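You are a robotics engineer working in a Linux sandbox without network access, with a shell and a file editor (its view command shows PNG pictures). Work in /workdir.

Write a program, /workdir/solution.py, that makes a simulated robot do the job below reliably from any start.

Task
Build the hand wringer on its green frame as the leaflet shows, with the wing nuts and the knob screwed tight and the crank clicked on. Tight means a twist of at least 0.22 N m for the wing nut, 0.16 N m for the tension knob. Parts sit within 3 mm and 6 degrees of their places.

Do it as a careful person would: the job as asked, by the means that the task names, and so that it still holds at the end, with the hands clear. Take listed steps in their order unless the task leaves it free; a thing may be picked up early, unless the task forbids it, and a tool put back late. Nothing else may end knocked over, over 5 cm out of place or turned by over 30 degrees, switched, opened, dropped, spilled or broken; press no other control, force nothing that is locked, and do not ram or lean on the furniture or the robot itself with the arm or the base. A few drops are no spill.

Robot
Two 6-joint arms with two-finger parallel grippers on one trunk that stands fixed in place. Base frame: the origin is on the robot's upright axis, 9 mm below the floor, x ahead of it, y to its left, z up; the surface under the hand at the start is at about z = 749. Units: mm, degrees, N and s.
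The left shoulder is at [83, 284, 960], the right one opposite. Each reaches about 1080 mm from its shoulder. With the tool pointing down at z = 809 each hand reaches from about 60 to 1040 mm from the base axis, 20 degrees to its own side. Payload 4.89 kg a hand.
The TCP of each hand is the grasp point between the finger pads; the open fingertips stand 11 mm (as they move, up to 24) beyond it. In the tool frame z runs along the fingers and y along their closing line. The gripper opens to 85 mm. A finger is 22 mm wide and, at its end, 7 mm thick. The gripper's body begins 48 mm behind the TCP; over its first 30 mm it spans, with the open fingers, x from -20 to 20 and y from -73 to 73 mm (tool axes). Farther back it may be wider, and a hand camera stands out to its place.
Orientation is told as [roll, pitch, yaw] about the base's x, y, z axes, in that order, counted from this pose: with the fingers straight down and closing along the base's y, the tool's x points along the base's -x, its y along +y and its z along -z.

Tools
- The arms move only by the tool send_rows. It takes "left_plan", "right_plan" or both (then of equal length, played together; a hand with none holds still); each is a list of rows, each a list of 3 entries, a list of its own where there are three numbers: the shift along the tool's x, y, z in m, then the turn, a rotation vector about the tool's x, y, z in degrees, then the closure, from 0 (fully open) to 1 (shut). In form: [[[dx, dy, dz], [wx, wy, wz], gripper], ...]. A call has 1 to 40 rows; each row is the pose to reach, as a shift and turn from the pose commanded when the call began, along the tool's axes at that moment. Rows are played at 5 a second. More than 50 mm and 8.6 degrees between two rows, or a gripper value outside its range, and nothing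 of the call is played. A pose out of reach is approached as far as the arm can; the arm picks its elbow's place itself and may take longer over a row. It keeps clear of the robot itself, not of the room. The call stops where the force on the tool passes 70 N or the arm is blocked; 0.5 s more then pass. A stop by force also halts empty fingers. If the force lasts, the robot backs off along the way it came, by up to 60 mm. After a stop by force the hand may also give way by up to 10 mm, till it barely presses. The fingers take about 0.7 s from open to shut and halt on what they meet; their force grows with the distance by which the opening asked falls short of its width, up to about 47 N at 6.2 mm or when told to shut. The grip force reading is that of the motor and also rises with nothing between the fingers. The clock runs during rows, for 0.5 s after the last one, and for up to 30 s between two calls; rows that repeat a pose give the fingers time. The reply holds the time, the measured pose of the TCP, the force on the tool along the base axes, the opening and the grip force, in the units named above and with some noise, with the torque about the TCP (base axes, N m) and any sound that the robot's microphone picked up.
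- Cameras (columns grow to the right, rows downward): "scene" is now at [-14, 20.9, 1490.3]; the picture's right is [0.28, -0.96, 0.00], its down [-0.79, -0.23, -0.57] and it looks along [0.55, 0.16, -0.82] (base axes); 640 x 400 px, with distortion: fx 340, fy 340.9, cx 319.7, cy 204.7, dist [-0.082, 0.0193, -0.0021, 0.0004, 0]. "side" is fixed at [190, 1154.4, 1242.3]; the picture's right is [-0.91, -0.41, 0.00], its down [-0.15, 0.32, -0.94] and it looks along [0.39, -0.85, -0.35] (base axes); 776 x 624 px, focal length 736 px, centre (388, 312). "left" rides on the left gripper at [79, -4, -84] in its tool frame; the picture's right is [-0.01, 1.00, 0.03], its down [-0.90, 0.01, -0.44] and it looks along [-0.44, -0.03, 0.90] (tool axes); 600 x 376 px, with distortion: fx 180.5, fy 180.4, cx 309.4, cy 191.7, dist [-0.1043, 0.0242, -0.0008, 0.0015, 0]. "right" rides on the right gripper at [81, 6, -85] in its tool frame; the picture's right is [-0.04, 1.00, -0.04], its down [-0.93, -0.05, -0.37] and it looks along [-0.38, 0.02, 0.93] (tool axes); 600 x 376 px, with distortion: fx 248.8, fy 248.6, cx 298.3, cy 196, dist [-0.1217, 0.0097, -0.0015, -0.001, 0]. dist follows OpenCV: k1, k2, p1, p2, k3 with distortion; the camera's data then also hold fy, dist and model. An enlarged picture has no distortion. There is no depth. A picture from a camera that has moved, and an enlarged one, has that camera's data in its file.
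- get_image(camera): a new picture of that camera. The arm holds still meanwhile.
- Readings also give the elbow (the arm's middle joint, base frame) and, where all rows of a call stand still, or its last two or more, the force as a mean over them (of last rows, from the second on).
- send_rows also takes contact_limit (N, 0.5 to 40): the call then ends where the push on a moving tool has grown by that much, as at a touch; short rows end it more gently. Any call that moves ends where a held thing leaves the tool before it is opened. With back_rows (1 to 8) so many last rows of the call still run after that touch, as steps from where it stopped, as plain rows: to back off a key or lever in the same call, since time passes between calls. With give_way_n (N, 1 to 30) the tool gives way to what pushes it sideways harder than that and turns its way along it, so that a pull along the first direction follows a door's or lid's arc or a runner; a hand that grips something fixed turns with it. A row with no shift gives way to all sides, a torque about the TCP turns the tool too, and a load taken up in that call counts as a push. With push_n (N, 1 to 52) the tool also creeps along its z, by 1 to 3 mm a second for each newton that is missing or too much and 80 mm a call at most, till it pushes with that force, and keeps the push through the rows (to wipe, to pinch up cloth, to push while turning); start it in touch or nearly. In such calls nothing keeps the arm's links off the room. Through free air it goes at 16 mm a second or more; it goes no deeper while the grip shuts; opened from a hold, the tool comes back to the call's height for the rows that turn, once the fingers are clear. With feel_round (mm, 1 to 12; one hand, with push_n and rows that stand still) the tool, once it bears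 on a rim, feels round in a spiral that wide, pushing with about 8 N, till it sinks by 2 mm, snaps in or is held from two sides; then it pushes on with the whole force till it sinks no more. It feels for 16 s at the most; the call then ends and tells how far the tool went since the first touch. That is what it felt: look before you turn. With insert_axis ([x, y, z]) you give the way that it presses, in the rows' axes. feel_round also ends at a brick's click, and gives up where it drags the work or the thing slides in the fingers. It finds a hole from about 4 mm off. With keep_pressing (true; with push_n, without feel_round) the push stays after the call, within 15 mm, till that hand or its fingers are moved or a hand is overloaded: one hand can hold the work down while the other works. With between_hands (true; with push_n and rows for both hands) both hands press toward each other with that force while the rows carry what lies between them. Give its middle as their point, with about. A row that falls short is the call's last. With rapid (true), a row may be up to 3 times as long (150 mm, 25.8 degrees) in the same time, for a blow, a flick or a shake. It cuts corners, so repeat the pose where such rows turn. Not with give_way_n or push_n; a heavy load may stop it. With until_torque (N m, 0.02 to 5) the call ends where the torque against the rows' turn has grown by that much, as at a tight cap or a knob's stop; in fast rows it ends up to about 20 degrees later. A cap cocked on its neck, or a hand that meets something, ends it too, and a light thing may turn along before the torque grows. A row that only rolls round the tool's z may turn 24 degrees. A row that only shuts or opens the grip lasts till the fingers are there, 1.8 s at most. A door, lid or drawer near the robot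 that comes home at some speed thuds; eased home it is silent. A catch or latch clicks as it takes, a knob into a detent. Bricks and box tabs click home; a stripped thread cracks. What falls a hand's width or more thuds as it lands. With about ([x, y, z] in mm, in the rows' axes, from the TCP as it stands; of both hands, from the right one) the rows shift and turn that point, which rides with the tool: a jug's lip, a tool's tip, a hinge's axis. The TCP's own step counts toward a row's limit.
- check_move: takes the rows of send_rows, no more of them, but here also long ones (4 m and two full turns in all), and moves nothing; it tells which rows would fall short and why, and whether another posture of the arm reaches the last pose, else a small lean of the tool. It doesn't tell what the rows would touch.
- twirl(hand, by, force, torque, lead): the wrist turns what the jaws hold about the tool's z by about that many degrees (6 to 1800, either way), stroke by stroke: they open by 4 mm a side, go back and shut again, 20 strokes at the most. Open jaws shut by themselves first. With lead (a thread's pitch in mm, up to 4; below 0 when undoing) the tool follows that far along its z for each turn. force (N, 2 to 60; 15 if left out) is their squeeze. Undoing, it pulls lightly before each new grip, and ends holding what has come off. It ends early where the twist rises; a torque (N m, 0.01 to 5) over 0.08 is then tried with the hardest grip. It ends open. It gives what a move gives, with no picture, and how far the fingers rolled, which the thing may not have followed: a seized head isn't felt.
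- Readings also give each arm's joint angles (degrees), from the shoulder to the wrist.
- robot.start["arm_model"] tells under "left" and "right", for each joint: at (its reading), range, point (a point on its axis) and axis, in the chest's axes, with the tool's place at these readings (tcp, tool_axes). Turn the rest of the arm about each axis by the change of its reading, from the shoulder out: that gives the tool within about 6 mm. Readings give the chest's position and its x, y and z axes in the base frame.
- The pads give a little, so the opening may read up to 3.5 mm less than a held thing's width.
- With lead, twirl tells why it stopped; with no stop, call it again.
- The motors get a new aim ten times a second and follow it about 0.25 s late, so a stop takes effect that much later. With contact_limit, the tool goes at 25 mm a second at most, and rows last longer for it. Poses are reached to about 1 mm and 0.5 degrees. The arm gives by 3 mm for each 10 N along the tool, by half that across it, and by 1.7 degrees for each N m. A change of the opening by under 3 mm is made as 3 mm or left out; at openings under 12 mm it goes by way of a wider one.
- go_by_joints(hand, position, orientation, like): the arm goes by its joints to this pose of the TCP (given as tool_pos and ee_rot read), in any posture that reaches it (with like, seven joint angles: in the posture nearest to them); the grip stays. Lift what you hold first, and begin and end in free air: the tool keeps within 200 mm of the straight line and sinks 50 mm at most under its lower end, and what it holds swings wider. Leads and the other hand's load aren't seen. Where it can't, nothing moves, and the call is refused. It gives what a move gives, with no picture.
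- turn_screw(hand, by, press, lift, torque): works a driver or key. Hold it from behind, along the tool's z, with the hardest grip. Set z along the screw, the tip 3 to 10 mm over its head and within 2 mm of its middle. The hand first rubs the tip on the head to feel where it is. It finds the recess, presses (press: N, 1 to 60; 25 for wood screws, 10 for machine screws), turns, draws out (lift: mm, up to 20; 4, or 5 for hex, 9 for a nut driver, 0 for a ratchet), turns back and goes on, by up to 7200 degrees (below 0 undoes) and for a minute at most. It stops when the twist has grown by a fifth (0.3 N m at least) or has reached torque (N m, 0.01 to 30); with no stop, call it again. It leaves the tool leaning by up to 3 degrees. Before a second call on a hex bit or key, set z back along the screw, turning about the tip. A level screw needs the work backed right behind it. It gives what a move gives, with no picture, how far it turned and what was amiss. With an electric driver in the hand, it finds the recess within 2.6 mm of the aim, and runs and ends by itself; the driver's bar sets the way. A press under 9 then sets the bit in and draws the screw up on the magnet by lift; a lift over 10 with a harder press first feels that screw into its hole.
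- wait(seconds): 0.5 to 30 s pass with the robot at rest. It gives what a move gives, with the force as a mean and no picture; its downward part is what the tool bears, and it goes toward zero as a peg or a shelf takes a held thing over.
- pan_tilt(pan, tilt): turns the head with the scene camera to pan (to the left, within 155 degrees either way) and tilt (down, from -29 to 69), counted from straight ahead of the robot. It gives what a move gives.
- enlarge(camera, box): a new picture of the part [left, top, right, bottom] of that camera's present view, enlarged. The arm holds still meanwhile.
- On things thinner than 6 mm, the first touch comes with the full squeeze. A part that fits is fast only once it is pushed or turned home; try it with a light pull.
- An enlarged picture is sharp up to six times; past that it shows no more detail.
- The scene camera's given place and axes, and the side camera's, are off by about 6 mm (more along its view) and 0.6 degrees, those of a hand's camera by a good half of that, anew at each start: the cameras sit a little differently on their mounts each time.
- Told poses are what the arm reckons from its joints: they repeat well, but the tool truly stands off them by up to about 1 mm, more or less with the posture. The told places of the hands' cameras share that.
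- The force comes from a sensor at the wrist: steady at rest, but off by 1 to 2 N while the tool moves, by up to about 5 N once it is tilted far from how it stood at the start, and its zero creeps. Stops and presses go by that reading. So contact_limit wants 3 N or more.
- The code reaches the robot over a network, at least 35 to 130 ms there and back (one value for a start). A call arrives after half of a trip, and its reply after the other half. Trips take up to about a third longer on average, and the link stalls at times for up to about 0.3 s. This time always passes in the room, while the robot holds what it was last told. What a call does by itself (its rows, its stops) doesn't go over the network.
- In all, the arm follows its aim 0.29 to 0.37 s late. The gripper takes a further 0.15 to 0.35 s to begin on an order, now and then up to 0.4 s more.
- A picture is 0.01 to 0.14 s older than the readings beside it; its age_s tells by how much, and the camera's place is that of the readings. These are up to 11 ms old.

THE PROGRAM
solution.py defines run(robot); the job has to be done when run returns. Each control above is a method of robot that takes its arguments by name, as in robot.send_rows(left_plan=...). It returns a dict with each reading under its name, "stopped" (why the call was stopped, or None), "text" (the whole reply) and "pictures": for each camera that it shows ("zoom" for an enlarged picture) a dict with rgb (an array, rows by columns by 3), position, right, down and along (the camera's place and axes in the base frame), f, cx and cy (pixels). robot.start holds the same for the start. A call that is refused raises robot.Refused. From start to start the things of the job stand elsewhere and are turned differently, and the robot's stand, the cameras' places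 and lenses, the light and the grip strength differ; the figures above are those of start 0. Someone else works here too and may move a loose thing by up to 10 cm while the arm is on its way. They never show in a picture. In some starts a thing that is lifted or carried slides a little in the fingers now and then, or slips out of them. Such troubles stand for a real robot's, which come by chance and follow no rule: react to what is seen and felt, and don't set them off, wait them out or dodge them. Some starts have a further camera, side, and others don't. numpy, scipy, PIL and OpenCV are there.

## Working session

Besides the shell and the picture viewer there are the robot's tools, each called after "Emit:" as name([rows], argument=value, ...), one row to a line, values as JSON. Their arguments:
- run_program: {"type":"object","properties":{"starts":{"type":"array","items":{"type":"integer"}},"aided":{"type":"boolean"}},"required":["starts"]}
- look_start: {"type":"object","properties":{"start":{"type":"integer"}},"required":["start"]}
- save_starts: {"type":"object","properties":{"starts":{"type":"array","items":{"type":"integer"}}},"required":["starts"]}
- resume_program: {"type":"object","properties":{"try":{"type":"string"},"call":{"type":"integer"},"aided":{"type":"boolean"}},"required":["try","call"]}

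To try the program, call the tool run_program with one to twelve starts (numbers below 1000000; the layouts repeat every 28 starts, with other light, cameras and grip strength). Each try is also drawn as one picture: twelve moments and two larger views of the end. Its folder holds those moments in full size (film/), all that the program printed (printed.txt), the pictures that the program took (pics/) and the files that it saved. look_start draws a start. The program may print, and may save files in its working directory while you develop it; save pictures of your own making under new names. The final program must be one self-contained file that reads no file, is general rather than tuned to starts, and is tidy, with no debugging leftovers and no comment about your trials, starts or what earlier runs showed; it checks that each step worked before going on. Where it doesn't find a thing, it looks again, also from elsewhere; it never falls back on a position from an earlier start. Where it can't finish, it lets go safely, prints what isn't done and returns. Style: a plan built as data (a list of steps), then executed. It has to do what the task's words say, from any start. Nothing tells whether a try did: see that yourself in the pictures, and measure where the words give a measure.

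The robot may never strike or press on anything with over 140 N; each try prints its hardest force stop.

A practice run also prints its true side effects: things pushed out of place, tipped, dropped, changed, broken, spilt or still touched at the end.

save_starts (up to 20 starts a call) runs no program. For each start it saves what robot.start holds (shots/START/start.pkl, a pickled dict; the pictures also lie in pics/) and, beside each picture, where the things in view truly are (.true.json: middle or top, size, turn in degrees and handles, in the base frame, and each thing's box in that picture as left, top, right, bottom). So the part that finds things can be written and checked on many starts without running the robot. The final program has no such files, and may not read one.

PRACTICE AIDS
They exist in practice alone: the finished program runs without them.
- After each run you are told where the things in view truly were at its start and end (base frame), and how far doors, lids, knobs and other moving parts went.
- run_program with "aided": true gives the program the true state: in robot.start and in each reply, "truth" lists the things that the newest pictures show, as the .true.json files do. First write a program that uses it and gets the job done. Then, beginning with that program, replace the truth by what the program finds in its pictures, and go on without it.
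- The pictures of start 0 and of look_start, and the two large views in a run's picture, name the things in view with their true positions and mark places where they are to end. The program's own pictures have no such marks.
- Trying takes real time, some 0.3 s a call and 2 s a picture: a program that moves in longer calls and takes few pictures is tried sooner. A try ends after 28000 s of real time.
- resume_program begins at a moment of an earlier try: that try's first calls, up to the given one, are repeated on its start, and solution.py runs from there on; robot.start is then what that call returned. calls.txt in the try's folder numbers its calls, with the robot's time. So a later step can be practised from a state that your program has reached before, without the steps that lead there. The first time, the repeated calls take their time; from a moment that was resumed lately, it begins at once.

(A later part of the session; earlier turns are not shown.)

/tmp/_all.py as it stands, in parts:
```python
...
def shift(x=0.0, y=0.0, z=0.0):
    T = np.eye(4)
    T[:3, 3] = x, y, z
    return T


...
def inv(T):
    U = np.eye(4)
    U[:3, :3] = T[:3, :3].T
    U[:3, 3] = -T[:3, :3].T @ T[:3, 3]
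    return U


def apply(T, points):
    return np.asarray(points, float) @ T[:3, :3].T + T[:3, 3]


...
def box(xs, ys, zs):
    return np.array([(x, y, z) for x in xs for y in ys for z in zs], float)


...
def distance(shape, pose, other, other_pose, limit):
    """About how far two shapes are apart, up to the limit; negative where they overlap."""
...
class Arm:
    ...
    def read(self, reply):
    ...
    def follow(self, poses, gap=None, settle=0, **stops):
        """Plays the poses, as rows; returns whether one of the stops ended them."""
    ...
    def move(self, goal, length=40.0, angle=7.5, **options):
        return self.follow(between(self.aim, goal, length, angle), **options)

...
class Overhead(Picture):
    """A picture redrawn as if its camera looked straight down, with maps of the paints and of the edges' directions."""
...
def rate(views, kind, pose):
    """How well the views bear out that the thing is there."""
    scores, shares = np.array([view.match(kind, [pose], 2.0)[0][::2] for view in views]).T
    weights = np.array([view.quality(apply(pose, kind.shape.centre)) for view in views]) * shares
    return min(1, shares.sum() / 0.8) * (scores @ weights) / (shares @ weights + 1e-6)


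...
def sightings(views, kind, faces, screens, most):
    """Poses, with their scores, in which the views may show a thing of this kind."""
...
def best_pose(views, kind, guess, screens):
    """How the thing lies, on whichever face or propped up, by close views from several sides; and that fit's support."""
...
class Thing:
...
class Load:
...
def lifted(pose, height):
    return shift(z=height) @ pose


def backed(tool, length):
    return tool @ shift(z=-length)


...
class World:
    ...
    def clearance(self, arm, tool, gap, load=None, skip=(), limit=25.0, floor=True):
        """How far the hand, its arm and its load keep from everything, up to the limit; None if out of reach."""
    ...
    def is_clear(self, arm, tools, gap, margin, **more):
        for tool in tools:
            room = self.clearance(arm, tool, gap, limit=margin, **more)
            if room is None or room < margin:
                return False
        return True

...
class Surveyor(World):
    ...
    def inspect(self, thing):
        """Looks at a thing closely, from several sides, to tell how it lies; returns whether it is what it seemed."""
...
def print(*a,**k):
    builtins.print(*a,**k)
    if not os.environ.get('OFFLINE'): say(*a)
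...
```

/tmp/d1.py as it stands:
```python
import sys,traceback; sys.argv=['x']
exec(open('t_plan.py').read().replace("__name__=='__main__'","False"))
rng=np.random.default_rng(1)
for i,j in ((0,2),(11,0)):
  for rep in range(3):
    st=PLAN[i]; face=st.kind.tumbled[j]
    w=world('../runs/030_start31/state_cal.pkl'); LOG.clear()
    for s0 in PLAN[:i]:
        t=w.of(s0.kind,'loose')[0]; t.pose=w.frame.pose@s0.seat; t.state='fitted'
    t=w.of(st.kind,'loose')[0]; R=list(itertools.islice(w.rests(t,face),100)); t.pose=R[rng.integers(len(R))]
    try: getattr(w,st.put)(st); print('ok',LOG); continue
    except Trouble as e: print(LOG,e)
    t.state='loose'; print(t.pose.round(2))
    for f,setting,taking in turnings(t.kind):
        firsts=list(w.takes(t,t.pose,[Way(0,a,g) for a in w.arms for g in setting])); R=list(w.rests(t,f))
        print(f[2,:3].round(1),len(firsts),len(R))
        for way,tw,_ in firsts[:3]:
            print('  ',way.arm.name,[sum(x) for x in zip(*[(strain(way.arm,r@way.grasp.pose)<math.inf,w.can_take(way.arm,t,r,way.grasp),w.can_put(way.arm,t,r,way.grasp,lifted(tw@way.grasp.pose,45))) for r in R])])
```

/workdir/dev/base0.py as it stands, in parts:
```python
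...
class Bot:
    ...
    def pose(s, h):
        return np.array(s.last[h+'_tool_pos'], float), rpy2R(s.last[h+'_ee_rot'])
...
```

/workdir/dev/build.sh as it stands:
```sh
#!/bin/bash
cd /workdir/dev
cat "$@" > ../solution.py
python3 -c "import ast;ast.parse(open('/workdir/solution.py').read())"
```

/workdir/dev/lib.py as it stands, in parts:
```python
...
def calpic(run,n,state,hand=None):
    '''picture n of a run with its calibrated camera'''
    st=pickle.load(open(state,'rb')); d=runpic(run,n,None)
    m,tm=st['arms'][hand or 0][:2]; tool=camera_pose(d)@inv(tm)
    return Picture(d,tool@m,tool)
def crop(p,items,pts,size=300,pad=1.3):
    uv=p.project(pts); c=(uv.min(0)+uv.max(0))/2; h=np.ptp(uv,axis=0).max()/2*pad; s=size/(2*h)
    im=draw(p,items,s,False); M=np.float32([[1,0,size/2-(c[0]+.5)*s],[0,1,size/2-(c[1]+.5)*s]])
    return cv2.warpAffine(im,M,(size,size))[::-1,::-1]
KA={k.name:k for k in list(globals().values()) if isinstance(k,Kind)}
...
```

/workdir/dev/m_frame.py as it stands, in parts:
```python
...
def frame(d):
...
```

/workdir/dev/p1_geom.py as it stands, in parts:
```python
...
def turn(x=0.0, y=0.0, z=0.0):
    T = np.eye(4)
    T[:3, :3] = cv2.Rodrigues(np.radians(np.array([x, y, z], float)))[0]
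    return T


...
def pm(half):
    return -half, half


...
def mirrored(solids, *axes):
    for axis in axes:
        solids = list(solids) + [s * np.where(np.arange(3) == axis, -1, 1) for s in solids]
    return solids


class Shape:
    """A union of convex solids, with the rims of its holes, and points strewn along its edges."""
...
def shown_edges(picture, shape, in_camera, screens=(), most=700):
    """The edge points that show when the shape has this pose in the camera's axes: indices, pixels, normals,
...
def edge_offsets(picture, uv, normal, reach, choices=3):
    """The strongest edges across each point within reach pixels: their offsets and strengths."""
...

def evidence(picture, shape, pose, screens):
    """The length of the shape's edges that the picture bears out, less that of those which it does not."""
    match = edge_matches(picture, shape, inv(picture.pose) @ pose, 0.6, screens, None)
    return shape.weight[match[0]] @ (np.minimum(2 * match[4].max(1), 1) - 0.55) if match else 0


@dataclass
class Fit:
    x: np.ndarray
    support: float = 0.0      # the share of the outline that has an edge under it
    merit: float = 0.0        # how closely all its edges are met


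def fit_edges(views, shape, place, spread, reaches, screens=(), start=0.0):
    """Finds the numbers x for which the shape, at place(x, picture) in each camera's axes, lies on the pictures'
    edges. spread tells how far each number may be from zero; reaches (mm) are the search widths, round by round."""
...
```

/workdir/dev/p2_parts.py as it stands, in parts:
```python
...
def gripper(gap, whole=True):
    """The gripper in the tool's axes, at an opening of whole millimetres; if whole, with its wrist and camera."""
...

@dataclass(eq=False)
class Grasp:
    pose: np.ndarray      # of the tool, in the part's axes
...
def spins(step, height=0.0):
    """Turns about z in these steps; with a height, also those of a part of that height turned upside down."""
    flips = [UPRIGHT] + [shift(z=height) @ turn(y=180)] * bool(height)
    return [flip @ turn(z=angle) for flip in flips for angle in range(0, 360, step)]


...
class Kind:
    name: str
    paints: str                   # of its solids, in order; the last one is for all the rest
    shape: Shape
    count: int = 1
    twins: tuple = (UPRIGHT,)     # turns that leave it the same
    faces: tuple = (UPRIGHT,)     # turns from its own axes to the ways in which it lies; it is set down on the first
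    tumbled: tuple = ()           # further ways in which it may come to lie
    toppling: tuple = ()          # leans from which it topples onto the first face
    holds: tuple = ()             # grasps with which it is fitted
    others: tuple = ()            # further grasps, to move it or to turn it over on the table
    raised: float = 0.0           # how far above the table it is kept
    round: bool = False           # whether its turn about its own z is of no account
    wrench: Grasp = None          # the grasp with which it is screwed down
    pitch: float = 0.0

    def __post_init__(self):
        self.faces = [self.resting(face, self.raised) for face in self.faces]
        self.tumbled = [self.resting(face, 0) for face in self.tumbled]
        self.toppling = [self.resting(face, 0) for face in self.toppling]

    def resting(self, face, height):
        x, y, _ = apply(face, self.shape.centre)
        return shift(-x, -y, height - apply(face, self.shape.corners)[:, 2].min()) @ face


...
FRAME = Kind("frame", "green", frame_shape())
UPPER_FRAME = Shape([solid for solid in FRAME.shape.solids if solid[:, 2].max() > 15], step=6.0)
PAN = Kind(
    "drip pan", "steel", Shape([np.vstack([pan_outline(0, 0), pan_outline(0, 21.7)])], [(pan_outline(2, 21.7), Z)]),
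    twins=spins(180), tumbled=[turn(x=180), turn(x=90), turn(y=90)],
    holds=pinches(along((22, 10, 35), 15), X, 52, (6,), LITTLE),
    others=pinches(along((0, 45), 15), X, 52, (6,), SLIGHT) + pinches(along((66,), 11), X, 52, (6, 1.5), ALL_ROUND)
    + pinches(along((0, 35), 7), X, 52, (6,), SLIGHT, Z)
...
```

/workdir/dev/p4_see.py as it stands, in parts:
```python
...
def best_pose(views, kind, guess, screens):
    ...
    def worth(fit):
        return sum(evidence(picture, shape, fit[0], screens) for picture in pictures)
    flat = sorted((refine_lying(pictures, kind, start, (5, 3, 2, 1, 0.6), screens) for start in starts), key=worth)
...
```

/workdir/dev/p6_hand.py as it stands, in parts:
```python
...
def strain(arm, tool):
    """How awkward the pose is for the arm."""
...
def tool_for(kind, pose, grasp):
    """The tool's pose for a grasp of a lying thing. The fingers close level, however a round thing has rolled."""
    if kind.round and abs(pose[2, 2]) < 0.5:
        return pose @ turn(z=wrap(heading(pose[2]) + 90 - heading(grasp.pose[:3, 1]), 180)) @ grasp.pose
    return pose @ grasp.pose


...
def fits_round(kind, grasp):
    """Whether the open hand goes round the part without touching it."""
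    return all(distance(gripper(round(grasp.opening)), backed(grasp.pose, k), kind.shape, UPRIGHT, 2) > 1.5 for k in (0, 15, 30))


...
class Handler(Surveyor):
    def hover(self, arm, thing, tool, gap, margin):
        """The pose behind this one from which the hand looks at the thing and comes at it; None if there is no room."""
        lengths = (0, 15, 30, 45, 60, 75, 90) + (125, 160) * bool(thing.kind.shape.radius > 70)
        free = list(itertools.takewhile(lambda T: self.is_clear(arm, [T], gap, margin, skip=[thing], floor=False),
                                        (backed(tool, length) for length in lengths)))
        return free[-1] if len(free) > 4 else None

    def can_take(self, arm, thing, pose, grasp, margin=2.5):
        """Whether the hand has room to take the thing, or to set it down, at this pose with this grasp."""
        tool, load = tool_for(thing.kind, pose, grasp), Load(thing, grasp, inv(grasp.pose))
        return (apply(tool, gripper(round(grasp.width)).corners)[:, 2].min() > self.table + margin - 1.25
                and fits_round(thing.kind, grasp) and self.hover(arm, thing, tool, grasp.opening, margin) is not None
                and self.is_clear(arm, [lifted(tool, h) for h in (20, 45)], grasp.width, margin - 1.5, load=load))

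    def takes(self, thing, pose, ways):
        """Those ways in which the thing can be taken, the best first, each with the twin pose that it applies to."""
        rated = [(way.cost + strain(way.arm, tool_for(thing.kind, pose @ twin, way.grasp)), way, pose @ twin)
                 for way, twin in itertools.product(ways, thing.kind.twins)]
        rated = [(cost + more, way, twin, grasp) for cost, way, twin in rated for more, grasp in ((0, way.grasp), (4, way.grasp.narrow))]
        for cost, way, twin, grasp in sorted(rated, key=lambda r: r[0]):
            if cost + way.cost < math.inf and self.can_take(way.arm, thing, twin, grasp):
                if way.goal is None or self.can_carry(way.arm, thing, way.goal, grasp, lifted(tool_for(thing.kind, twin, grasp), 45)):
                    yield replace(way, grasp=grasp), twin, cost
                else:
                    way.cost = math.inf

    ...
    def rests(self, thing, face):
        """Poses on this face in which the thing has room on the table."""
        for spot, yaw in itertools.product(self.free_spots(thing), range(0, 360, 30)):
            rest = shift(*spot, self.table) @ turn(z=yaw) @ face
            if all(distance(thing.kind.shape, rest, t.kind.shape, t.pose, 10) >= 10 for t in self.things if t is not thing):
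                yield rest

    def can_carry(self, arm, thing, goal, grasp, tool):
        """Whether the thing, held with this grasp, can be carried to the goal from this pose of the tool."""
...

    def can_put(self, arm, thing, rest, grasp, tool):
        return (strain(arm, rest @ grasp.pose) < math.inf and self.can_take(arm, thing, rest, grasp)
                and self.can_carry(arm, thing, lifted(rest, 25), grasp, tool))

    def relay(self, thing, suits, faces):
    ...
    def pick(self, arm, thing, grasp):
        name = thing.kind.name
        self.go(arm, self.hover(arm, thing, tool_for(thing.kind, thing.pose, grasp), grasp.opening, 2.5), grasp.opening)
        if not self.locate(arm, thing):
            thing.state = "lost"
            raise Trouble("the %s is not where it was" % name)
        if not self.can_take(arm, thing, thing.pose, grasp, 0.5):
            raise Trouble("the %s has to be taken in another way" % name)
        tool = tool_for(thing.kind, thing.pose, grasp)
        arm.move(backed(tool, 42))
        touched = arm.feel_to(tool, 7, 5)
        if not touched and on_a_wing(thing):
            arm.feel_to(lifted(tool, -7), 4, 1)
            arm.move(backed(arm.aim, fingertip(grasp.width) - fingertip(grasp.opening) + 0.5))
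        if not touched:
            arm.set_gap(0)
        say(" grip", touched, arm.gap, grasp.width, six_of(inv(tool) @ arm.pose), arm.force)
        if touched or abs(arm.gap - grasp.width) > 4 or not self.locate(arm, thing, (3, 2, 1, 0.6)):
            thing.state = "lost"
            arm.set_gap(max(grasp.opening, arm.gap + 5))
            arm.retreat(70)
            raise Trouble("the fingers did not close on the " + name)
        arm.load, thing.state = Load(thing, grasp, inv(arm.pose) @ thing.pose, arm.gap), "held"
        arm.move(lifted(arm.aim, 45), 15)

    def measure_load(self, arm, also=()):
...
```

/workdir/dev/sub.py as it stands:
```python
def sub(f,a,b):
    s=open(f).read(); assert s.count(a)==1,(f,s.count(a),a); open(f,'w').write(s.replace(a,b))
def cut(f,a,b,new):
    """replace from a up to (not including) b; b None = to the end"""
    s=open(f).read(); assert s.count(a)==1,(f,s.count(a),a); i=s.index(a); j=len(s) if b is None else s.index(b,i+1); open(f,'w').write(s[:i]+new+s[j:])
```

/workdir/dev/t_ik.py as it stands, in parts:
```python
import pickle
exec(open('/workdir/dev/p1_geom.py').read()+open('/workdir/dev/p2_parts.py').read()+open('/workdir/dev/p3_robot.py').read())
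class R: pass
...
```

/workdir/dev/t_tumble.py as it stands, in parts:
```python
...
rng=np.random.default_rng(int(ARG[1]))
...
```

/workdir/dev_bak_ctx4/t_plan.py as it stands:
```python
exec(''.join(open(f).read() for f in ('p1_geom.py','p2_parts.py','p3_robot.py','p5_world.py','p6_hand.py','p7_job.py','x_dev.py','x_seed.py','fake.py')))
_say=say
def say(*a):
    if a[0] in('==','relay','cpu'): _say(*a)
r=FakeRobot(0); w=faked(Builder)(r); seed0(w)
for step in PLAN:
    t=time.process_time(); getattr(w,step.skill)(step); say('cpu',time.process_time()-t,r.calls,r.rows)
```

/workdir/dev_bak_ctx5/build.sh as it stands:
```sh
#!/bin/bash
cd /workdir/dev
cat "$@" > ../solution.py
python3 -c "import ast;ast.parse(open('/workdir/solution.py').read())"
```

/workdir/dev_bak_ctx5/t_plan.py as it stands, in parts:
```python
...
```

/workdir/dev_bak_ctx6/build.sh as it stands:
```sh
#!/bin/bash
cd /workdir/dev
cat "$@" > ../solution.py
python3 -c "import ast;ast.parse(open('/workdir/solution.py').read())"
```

```bash
cd /workdir/dev; cat > why.py <<'EOF'
def why(w,t,choices):
    import collections; C=collections.Counter()
    for a in choices:
      for tw in t.kind.twins:
        arm,g=a.arm,a.grasp; T=tool_for(t.kind,t.pose@tw,g)
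        if -T[2,2]<.55: continue
        r=None
        if strain(arm,T)==math.inf: r='strain'
        elif apply(T, gripper(round(g.width)).corners)[:, 2].min() < w.table + 1.25: r='floor'
        elif not fits_round(t.kind,g): r='fits'
        else:
            for k in (0,15,30,45,60):
                U=backed(T,k); c=w.clearance(arm,U,g.opening,skip=[t],floor=False)
                if c is None: r='reach%d'%k; break
                if c<2.5:
                    h=[(o.kind.name) for o in w.things if o is not t and distance(gripper(round(g.opening)),U,o.kind.shape,o.pose,3)<2.5]
                    r='%s@%d'%(h[0] if h else 'links',k); break
            if r is None and not w.can_take(arm,t,t.pose@tw,g): r='lift'
        C[(arm.name,g.width,round(math.degrees(math.acos(min(1,-T[2,2])))/15)*15,r)]+=1
    print('; '.join('%s w%.0f lean%d %s x%d'%(k[0][0],k[1],k[2],k[3],v) for k,v in C.items()))
EOF
sed -i "s/^    for f,setting,taking in turnings(t.kind):/    exec(open('why.py').read()); why(w,t,[Way(0,a,g) for a in w.arms for g in t.kind.others]); print(w.frame.pose[:3,3])\n    for f,setting,taking in ():/" /tmp/d1.py; python3 /tmp/d1.py
```

```text
['(Rl)', '(Rl)', '(Rl)', '(Rl)', '(Rl)'] the drip pan does not come to lie as it should
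[[ -0.     0.5   -0.87 474.68]
 [ -0.    -0.87  -0.5  312.94]
 [ -1.     0.     0.   763.05]
 [  0.     0.     0.     1.  ]]
l w22 lean0 lift x2; l w22 lean45 frame@0 x5; l w22 lean45 strain x2; l w22 lean30 frame@0 x5; l w22 lean30 strain x2; l w22 lean60 frame@0 x4; l w22 lean60 strain x2; l w22 lean0 frame@0 x2; l w22 lean45 fits x1; l w22 lean30 fits x1; l w22 lean60 reach30 x1; l w22 lean60 fits x1; r w22 lean0 lift x2; r w22 lean45 frame@0 x5; r w22 lean45 strain x2; r w22 lean30 frame@0 x5; r w22 lean30 strain x2; r w22 lean60 frame@0 x4; r w22 lean60 strain x4; r w22 lean0 frame@0 x2; r w22 lean45 fits x1; r w22 lean30 fits x1
[581.9  161.22 737.15]
ok ['(Rl[0. 1. 0.])', '(Rl)', 'drip:l0']
ok ['(Rl[0. 1. 0.])', '(Rr)', 'drip:l0']
ok ['(Rl[0. 1. 0.])', '(Rr)', 'top:l0']
['(Rl)'] there is no room to take the top bridge
[[  0.87   0.5    0.04 424.9 ]
 [  0.5   -0.86  -0.07 168.18]
 [  0.     0.08  -1.   758.09]
 [  0.     0.     0.     1.  ]]
l w72 lean0 frame@0 x4; l w72 lean0 lift x4; l w72 lean15 frame@0 x4; l w72 lean15 strain x4; l w72 lean30 frame@0 x4; l w72 lean30 strain x4; l w72 lean45 frame@0 x4; l w72 lean45 strain x4; l w72 lean60 frame@0 x2; l w72 lean60 floor x6; l w72 lean45 fits x3; l w72 lean45 floor x2; l w72 lean45 lift x3; l w72 lean30 lift x6; l w72 lean30 floor x2; l w72 lean15 lift x8; l w28 lean0 lift x8; l w28 lean15 lift x14; l w28 lean15 strain x2; r w72 lean0 frame@0 x4; r w72 lean0 lift x4; r w72 lean15 frame@0 x4; r w72 lean15 strain x4; r w72 lean30 frame@0 x4; r w72 lean30 strain x4; r w72 lean45 frame@0 x4; r w72 lean45 strain x4; r w72 lean60 frame@0 x2; r w72 lean60 floor x6; r w72 lean45 fits x3; r w72 lean45 floor x2; r w72 lean45 lift x3; r w72 lean30 lift x6; r w72 lean30 floor x2; r w72 lean15 lift x8; r w28 lean0 lift x8; r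 w28 lean15 lift x14; r w28 lean15 reach60 x2
[581.9  161.22 737.15]
[] there is no room to take the top bridge
[[  0.     1.     0.08 404.51]
 [  1.    -0.    -0.   107.52]
 [  0.     0.08  -1.   758.09]
 [  0.     0.     0.     1.  ]]
l w72 lean0 frame@0 x4; l w72 lean0 lift x4; l w72 lean15 frame@0 x8; l w72 lean15 strain x4; l w72 lean30 frame@0 x8; l w72 lean30 strain x4; l w72 lean45 frame@0 x4; l w72 lean45 strain x4; l w72 lean60 frame@0 x2; l w72 lean60 strain x4; l w72 lean60 floor x2; l w72 lean45 fits x3; l w72 lean45 floor x2; l w72 lean45 lift x3; l w72 lean30 floor x2; l w72 lean15 lift x4; l w72 lean30 lift x2; l w28 lean0 lift x7; l w28 lean15 lift x13; l w28 lean15 white roller@0 x1; l w28 lean0 white roller@0 x1; l w28 lean15 frame@0 x2; r w72 lean0 frame@0 x4; r w72 lean0 lift x4; r w72 lean15 frame@0 x8; r w72 lean15 strain x4; r w72 lean30 frame@0 x8; r w72 lean30 strain x4; r w72 lean45 frame@0 x4; r w72 lean45 strain x4; r w72 lean60 frame@0 x2; r w72 lean60 floor x6; r w72 lean45 fits x3; r w72 lean45 floor x2; r w72 lean45 lift x3; r w72 lean30 floor x2; r w72 lean15 lift x4; r w72 lean30 lift x2; r w28 lean0 lift x7; r w28 lean15 lift x13; r w28 lean15 white roller@0 x1; r w28 lean0 white roller@0 x1; r w28 lean15 frame@0 x2
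[581.9  161.22 737.15]
```

```bash
cd /workdir/dev; cat > /tmp/e1.py <<'EOF'
from sub import *
cut('p6_hand.py','    def can_take(','    def takes(','''    def lift_off(self, arm, thing, tool, grasp, margin=1.0):
        """The way by which the thing is lifted off the table, straight up or out from under the frame; or None."""
        across = self.frame.pose[:3, 0]
        outward = across * np.sign(across @ (tool - self.frame.pose)[:3, 3])
        for steps in (((0, 15), (0, 30), (0, 45)), ((0, 8), (15, 12), (30, 15), (45, 15), (60, 20), (75, 30))):
            way = [shift(*outward * out + Z * up) @ tool for out, up in steps]
            if self.is_clear(arm, way, grasp.width, margin, load=Load(thing, grasp, inv(grasp.pose))):
                return way
        return None

    def can_take(self, arm, thing, pose, grasp, margin=2.5):
        """If the hand has room to take the thing at this pose with this grasp, the way by which it lifts it."""
        tool = tool_for(thing.kind, pose, grasp)
        return (apply(tool, gripper(round(grasp.width)).corners)[:, 2].min() > self.table + margin - 1.25
                and fits_round(thing.kind, grasp) and self.hover(arm, thing, tool, grasp.opening, margin) is not None
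                and self.lift_off(arm, thing, tool, grasp, margin - 1.5))

''')
sub('p6_hand.py','''            if cost + way.cost < math.inf and self.can_take(way.arm, thing, twin, grasp):
                if way.goal is None or self.can_carry(way.arm, thing, way.goal, grasp, lifted(tool_for(thing.kind, twin, grasp), 45)):''','''            lift = cost + way.cost < math.inf and self.can_take(way.arm, thing, twin, grasp)
            if lift:
                if way.goal is None or self.can_carry(way.arm, thing, way.goal, grasp, lift[-1]):''')
sub('p6_hand.py','''            if all(distance(thing.kind.shape, rest, t.kind.shape, t.pose, 10) >= 10 for t in self.things if t is not thing):''','''            if all(distance(thing.kind.shape, lifted(rest, height), t.kind.shape, t.pose, 10) >= 10
                   for height in (0, 65) for t in self.things if t is not thing):''')
sub('p6_hand.py','''        if not self.can_take(arm, thing, thing.pose, grasp, 0.5):
''','''        lift = self.can_take(arm, thing, thing.pose, grasp, 0.5)
        if not lift:
''')
sub('p6_hand.py','''        arm.move(lifted(arm.aim, 45), 15)
''','''        arm.follow(lift)
''')
EOF
PYTHONPATH=. python3 /tmp/e1.py; (python3 t_tumble.py ../runs/030_start32/state_cal.pkl 2 pan block spring roller bar > /tmp/a.txt 2>&1 &
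python3 t_tumble.py ../runs/030_start32/state_cal.pkl 2 guard bridge nut knob board crank > /tmp/b.txt 2>&1;  python3 t_plan.py ../runs/029_start30/state_cal.pkl | cut -c1-400; wait); cat /tmp/a.txt /tmp/b.txt | grep "FAIL\|Error" | cut -c1-200
```

```text
029_start30 [] drip:l0 pale:l5@18 pale:l0@74 grey:l0 white:l0 dark:l0@14 dark:l2@16 coil:l0 coil:r1 press:l0 gear:l0 top:l0 wing:r4 wing:l5 tensi:l3 feed:r0/22 feed:r1/22 crank:r0 | 31 1852
drip pan 1 [0. 1. 0.] (Rl[0. 1. 0.]) (Rr) FAIL the drip pan has slid too far in the fingers 2
drip pan 2 [-1.  0.  0.] (Rr[0. 1. 0.]) (Rr) FAIL the drip pan has slid too far in the fingers 3
```

```bash
cd /workdir/dev; cat > /tmp/e1.py <<'EOF'
from sub import *
sub('p6_hand.py','''self.can_take(arm, thing, rest, grasp)
''','''self.can_take(arm, thing, rest, grasp)
                and self.is_clear(arm, [lifted(rest, height) @ grasp.pose for height in (12, 25, 40)], grasp.width, 4, skip=[thing])
''')
EOF
PYTHONPATH=. python3 /tmp/e1.py; python3 t_tumble.py ../runs/030_start32/state_cal.pkl 2 pan; cat > /tmp/d2.py <<'EOF'
exec(open('lib.py').read())
st=pickle.load(open('../runs/030_start32/state_cal.pkl','rb'))
things=[Thing(KA[n],p,s) for n,p,s in st['things'] if n!='drip pan']; fr=things[0] if things[0].kind is FRAME else things[1]
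known=[(UPPER_FRAME if t.kind is FRAME else t.kind.shape,t.pose) for t in things]
space = box((-420, 380), (-700, 680), (0, 110)) + fr.pose[:3, 3]
pics=[calpic('030_start32',n,'../runs/030_start32/state_cal.pkl',0) for n in (62,64)]
t0=time.process_time()
views=[Overhead(p,space,known) for p in pics]
seen=sorted(sightings(views,PAN,PAN.faces+PAN.tumbled,known,3),key=lambda s:-s[0])
print([(round(s,2),apply(T,PAN.shape.centre).round(),T[2,:3].round(1)) for s,T in seen],time.process_time()-t0)
T,s=best_pose(views,PAN,seen[0][1],known); print(T.round(2),s,rate(views,PAN,T),time.process_time()-t0)
Image.fromarray(np.hstack([crop(p,[(PAN.shape,T)],apply(T,PAN.shape.corners),400) for p in pics])).save('/tmp/m.png')
EOF
python3 /tmp/d2.py
```

```text
drip pan 0 [ 0.  0. -1.] (Rl[ 0.  0. -1.]) (Rl[0. 1. 0.]) (Rr) drip:l0 4
drip pan 1 [0. 1. 0.] (Rl[0. 1. 0.]) (Rr) drip:l0 4
drip pan 2 [-1.  0.  0.] (Rr[0. 1. 0.]) (Rr) drip:l0 4
[(np.float64(0.75), array([505., 147., 757.]), array([ 0.,  0., -1.])), (np.float64(0.75), array([505., 147., 757.]), array([-0., -0.,  1.])), (np.float64(0.22), array([ 651., -222.,  772.]), array([-1.,  0., -0.])), (np.float64(0.18), array([ 643., -204.,  772.]), array([-1., -0.,  0.])), (np.float64(0.11), array([332., 364., 772.]), array([-1.,  0.,  0.]))] 4.615901675
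  best pose [(127, np.float64(0.37), [-1.0, 0.0, -0.0]), (240, np.float64(0.64), [0.0, 0.0, -1.0]), (242, np.float64(0.63), [0.0, 0.0, -1.0]), (404, np.float64(0.62), [-0.0, -0.0, 1.0]), (391, np.float64(0.73), [-0.1, -0.1, 1.0])]
[[ -0.63  -0.77  -0.   505.34]
 [  0.77  -0.63  -0.   146.78]
 [ -0.    -0.     1.   746.4 ]
 [  0.     0.     0.     1.  ]] 0.6237934763845046 0.74827776082219 7.500340169
```

View /tmp/m.png

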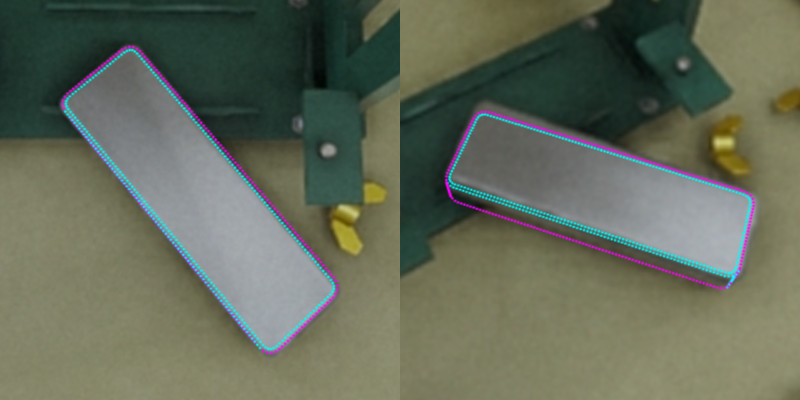

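```bash
cd /workdir/dev; cat > /tmp/e1.py <<'EOF'
from sub import *
cut('p1_geom.py','def evidence(','@dataclass\nclass Fit','''def evidence(picture, shape, pose, screens):
    """The length (mm) of the picture's edges that the shape accounts for, less that of its edges which are not there."""
    index, uv, normal, _ = shown_edges(picture, shape, inv(picture.pose) @ pose, screens, None)
    if len(index) < 5:
        return 0
    scale = picture.scale(apply(pose, shape.centre))
    offset, strength = edge_offsets(picture, uv, normal, max(0.7 * scale, 1), 1)
    held = np.clip((strength[:, 0] - 1) / 3, 0, 1)
    uv = uv + normal * offset * (held[:, None] > 0)
    gaps = uv[:, None] - uv
    same = (np.linalg.norm(gaps, axis=2) < 5 * scale) & (np.abs((gaps * normal).sum(2)) < 1.5)
    return 10 * (held - 0.5) @ (shape.weight[index] / (same @ shape.weight[index]))


''')
sub('p2_parts.py','''    count: int = 1
''','''    hollow: Shape = None          # its shape with the inner walls, where only these tell which way up it lies
    count: int = 1
''')
sub('p2_parts.py','''    twins=spins(180), tumbled=[turn(x=180), turn(x=90), turn(y=90)],''','''    hollow=Shape([box(pm(23.9), pm(83.9), (0, 2))] + mirrored([box((23.9, 25.9), pm(82), (0, 21.7))], 0)
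                 + mirrored([box(pm(22), (83.9, 85.9), (0, 21.7))], 1)),
    twins=spins(180), tumbled=[turn(x=180), turn(x=90), turn(y=90)],''')
sub('p4_see.py','evidence(picture, shape, fit[0], screens)','evidence(picture, kind.hollow or shape, fit[0], screens)')
EOF
PYTHONPATH=. python3 /tmp/e1.py; cat >> /tmp/d2.py <<'EOF'
pics=[calpic('030_start32',n,'../runs/030_start32/state_cal.pkl',0) for n in (44,52)]
views=[Overhead(p,space,known) for p in pics]
T0_=[p for n,p,s in st['things'] if n=='drip pan'][0]
T,s=best_pose(views,PAN,T0_,known); print(s,rate(views,PAN,T))
EOF
python3 /tmp/d2.py | sed 's/np.float64//g'
```

```text
[((0.75), array([505., 147., 757.]), array([ 0.,  0., -1.])), ((0.75), array([505., 147., 757.]), array([-0., -0.,  1.])), ((0.22), array([ 651., -222.,  772.]), array([-1.,  0., -0.])), ((0.18), array([ 643., -204.,  772.]), array([-1., -0.,  0.])), ((0.11), array([332., 364., 772.]), array([-1.,  0.,  0.]))] 4.76542815
  best pose [(-107, (0.62), [-0.0, -0.0, 1.0]), (-89, (0.37), [0.0, 1.0, 0.0]), (129, (0.63), [0.0, 0.0, -1.0]), (131, (0.64), [0.0, 0.0, -1.0]), (308, (0.74), [-0.0, 0.1, -1.0])]
[[ -0.64   0.76   0.11 503.51]
 [  0.77   0.64   0.05 145.28]
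 [ -0.03   0.12  -0.99 772.66]
 [  0.     0.     0.     1.  ]] 0.741041858239726 0.7632088926780152 8.149801706000002
  best pose [(-37, (0.4), [-1.0, -0.0, -0.0]), (321, (0.69), [-0.0, -0.0, -1.0]), (636, (0.67), [0.0, 0.0, 1.0]), (638, (0.68), [-0.0, 0.0, 1.0]), (703, (0.84), [-0.1, 0.0, 1.0])]
0.6797394466186338 0.7441530422934576
```

View /tmp/m.png

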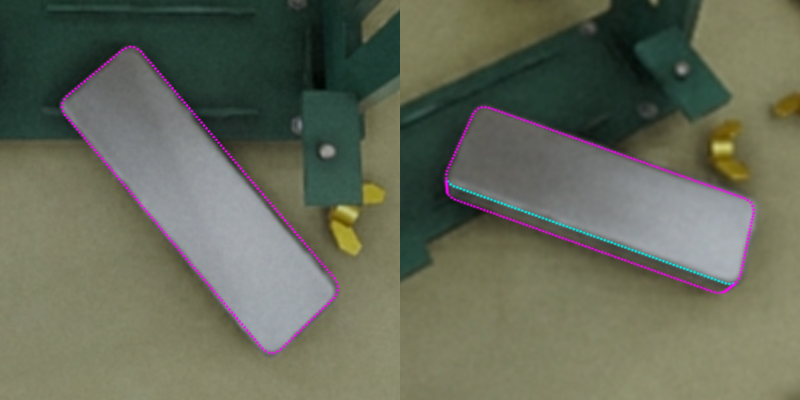

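```bash
cd /workdir/dev; ./build.sh $(cat PARTS) x_dev.py
```

```text
(no output)
```

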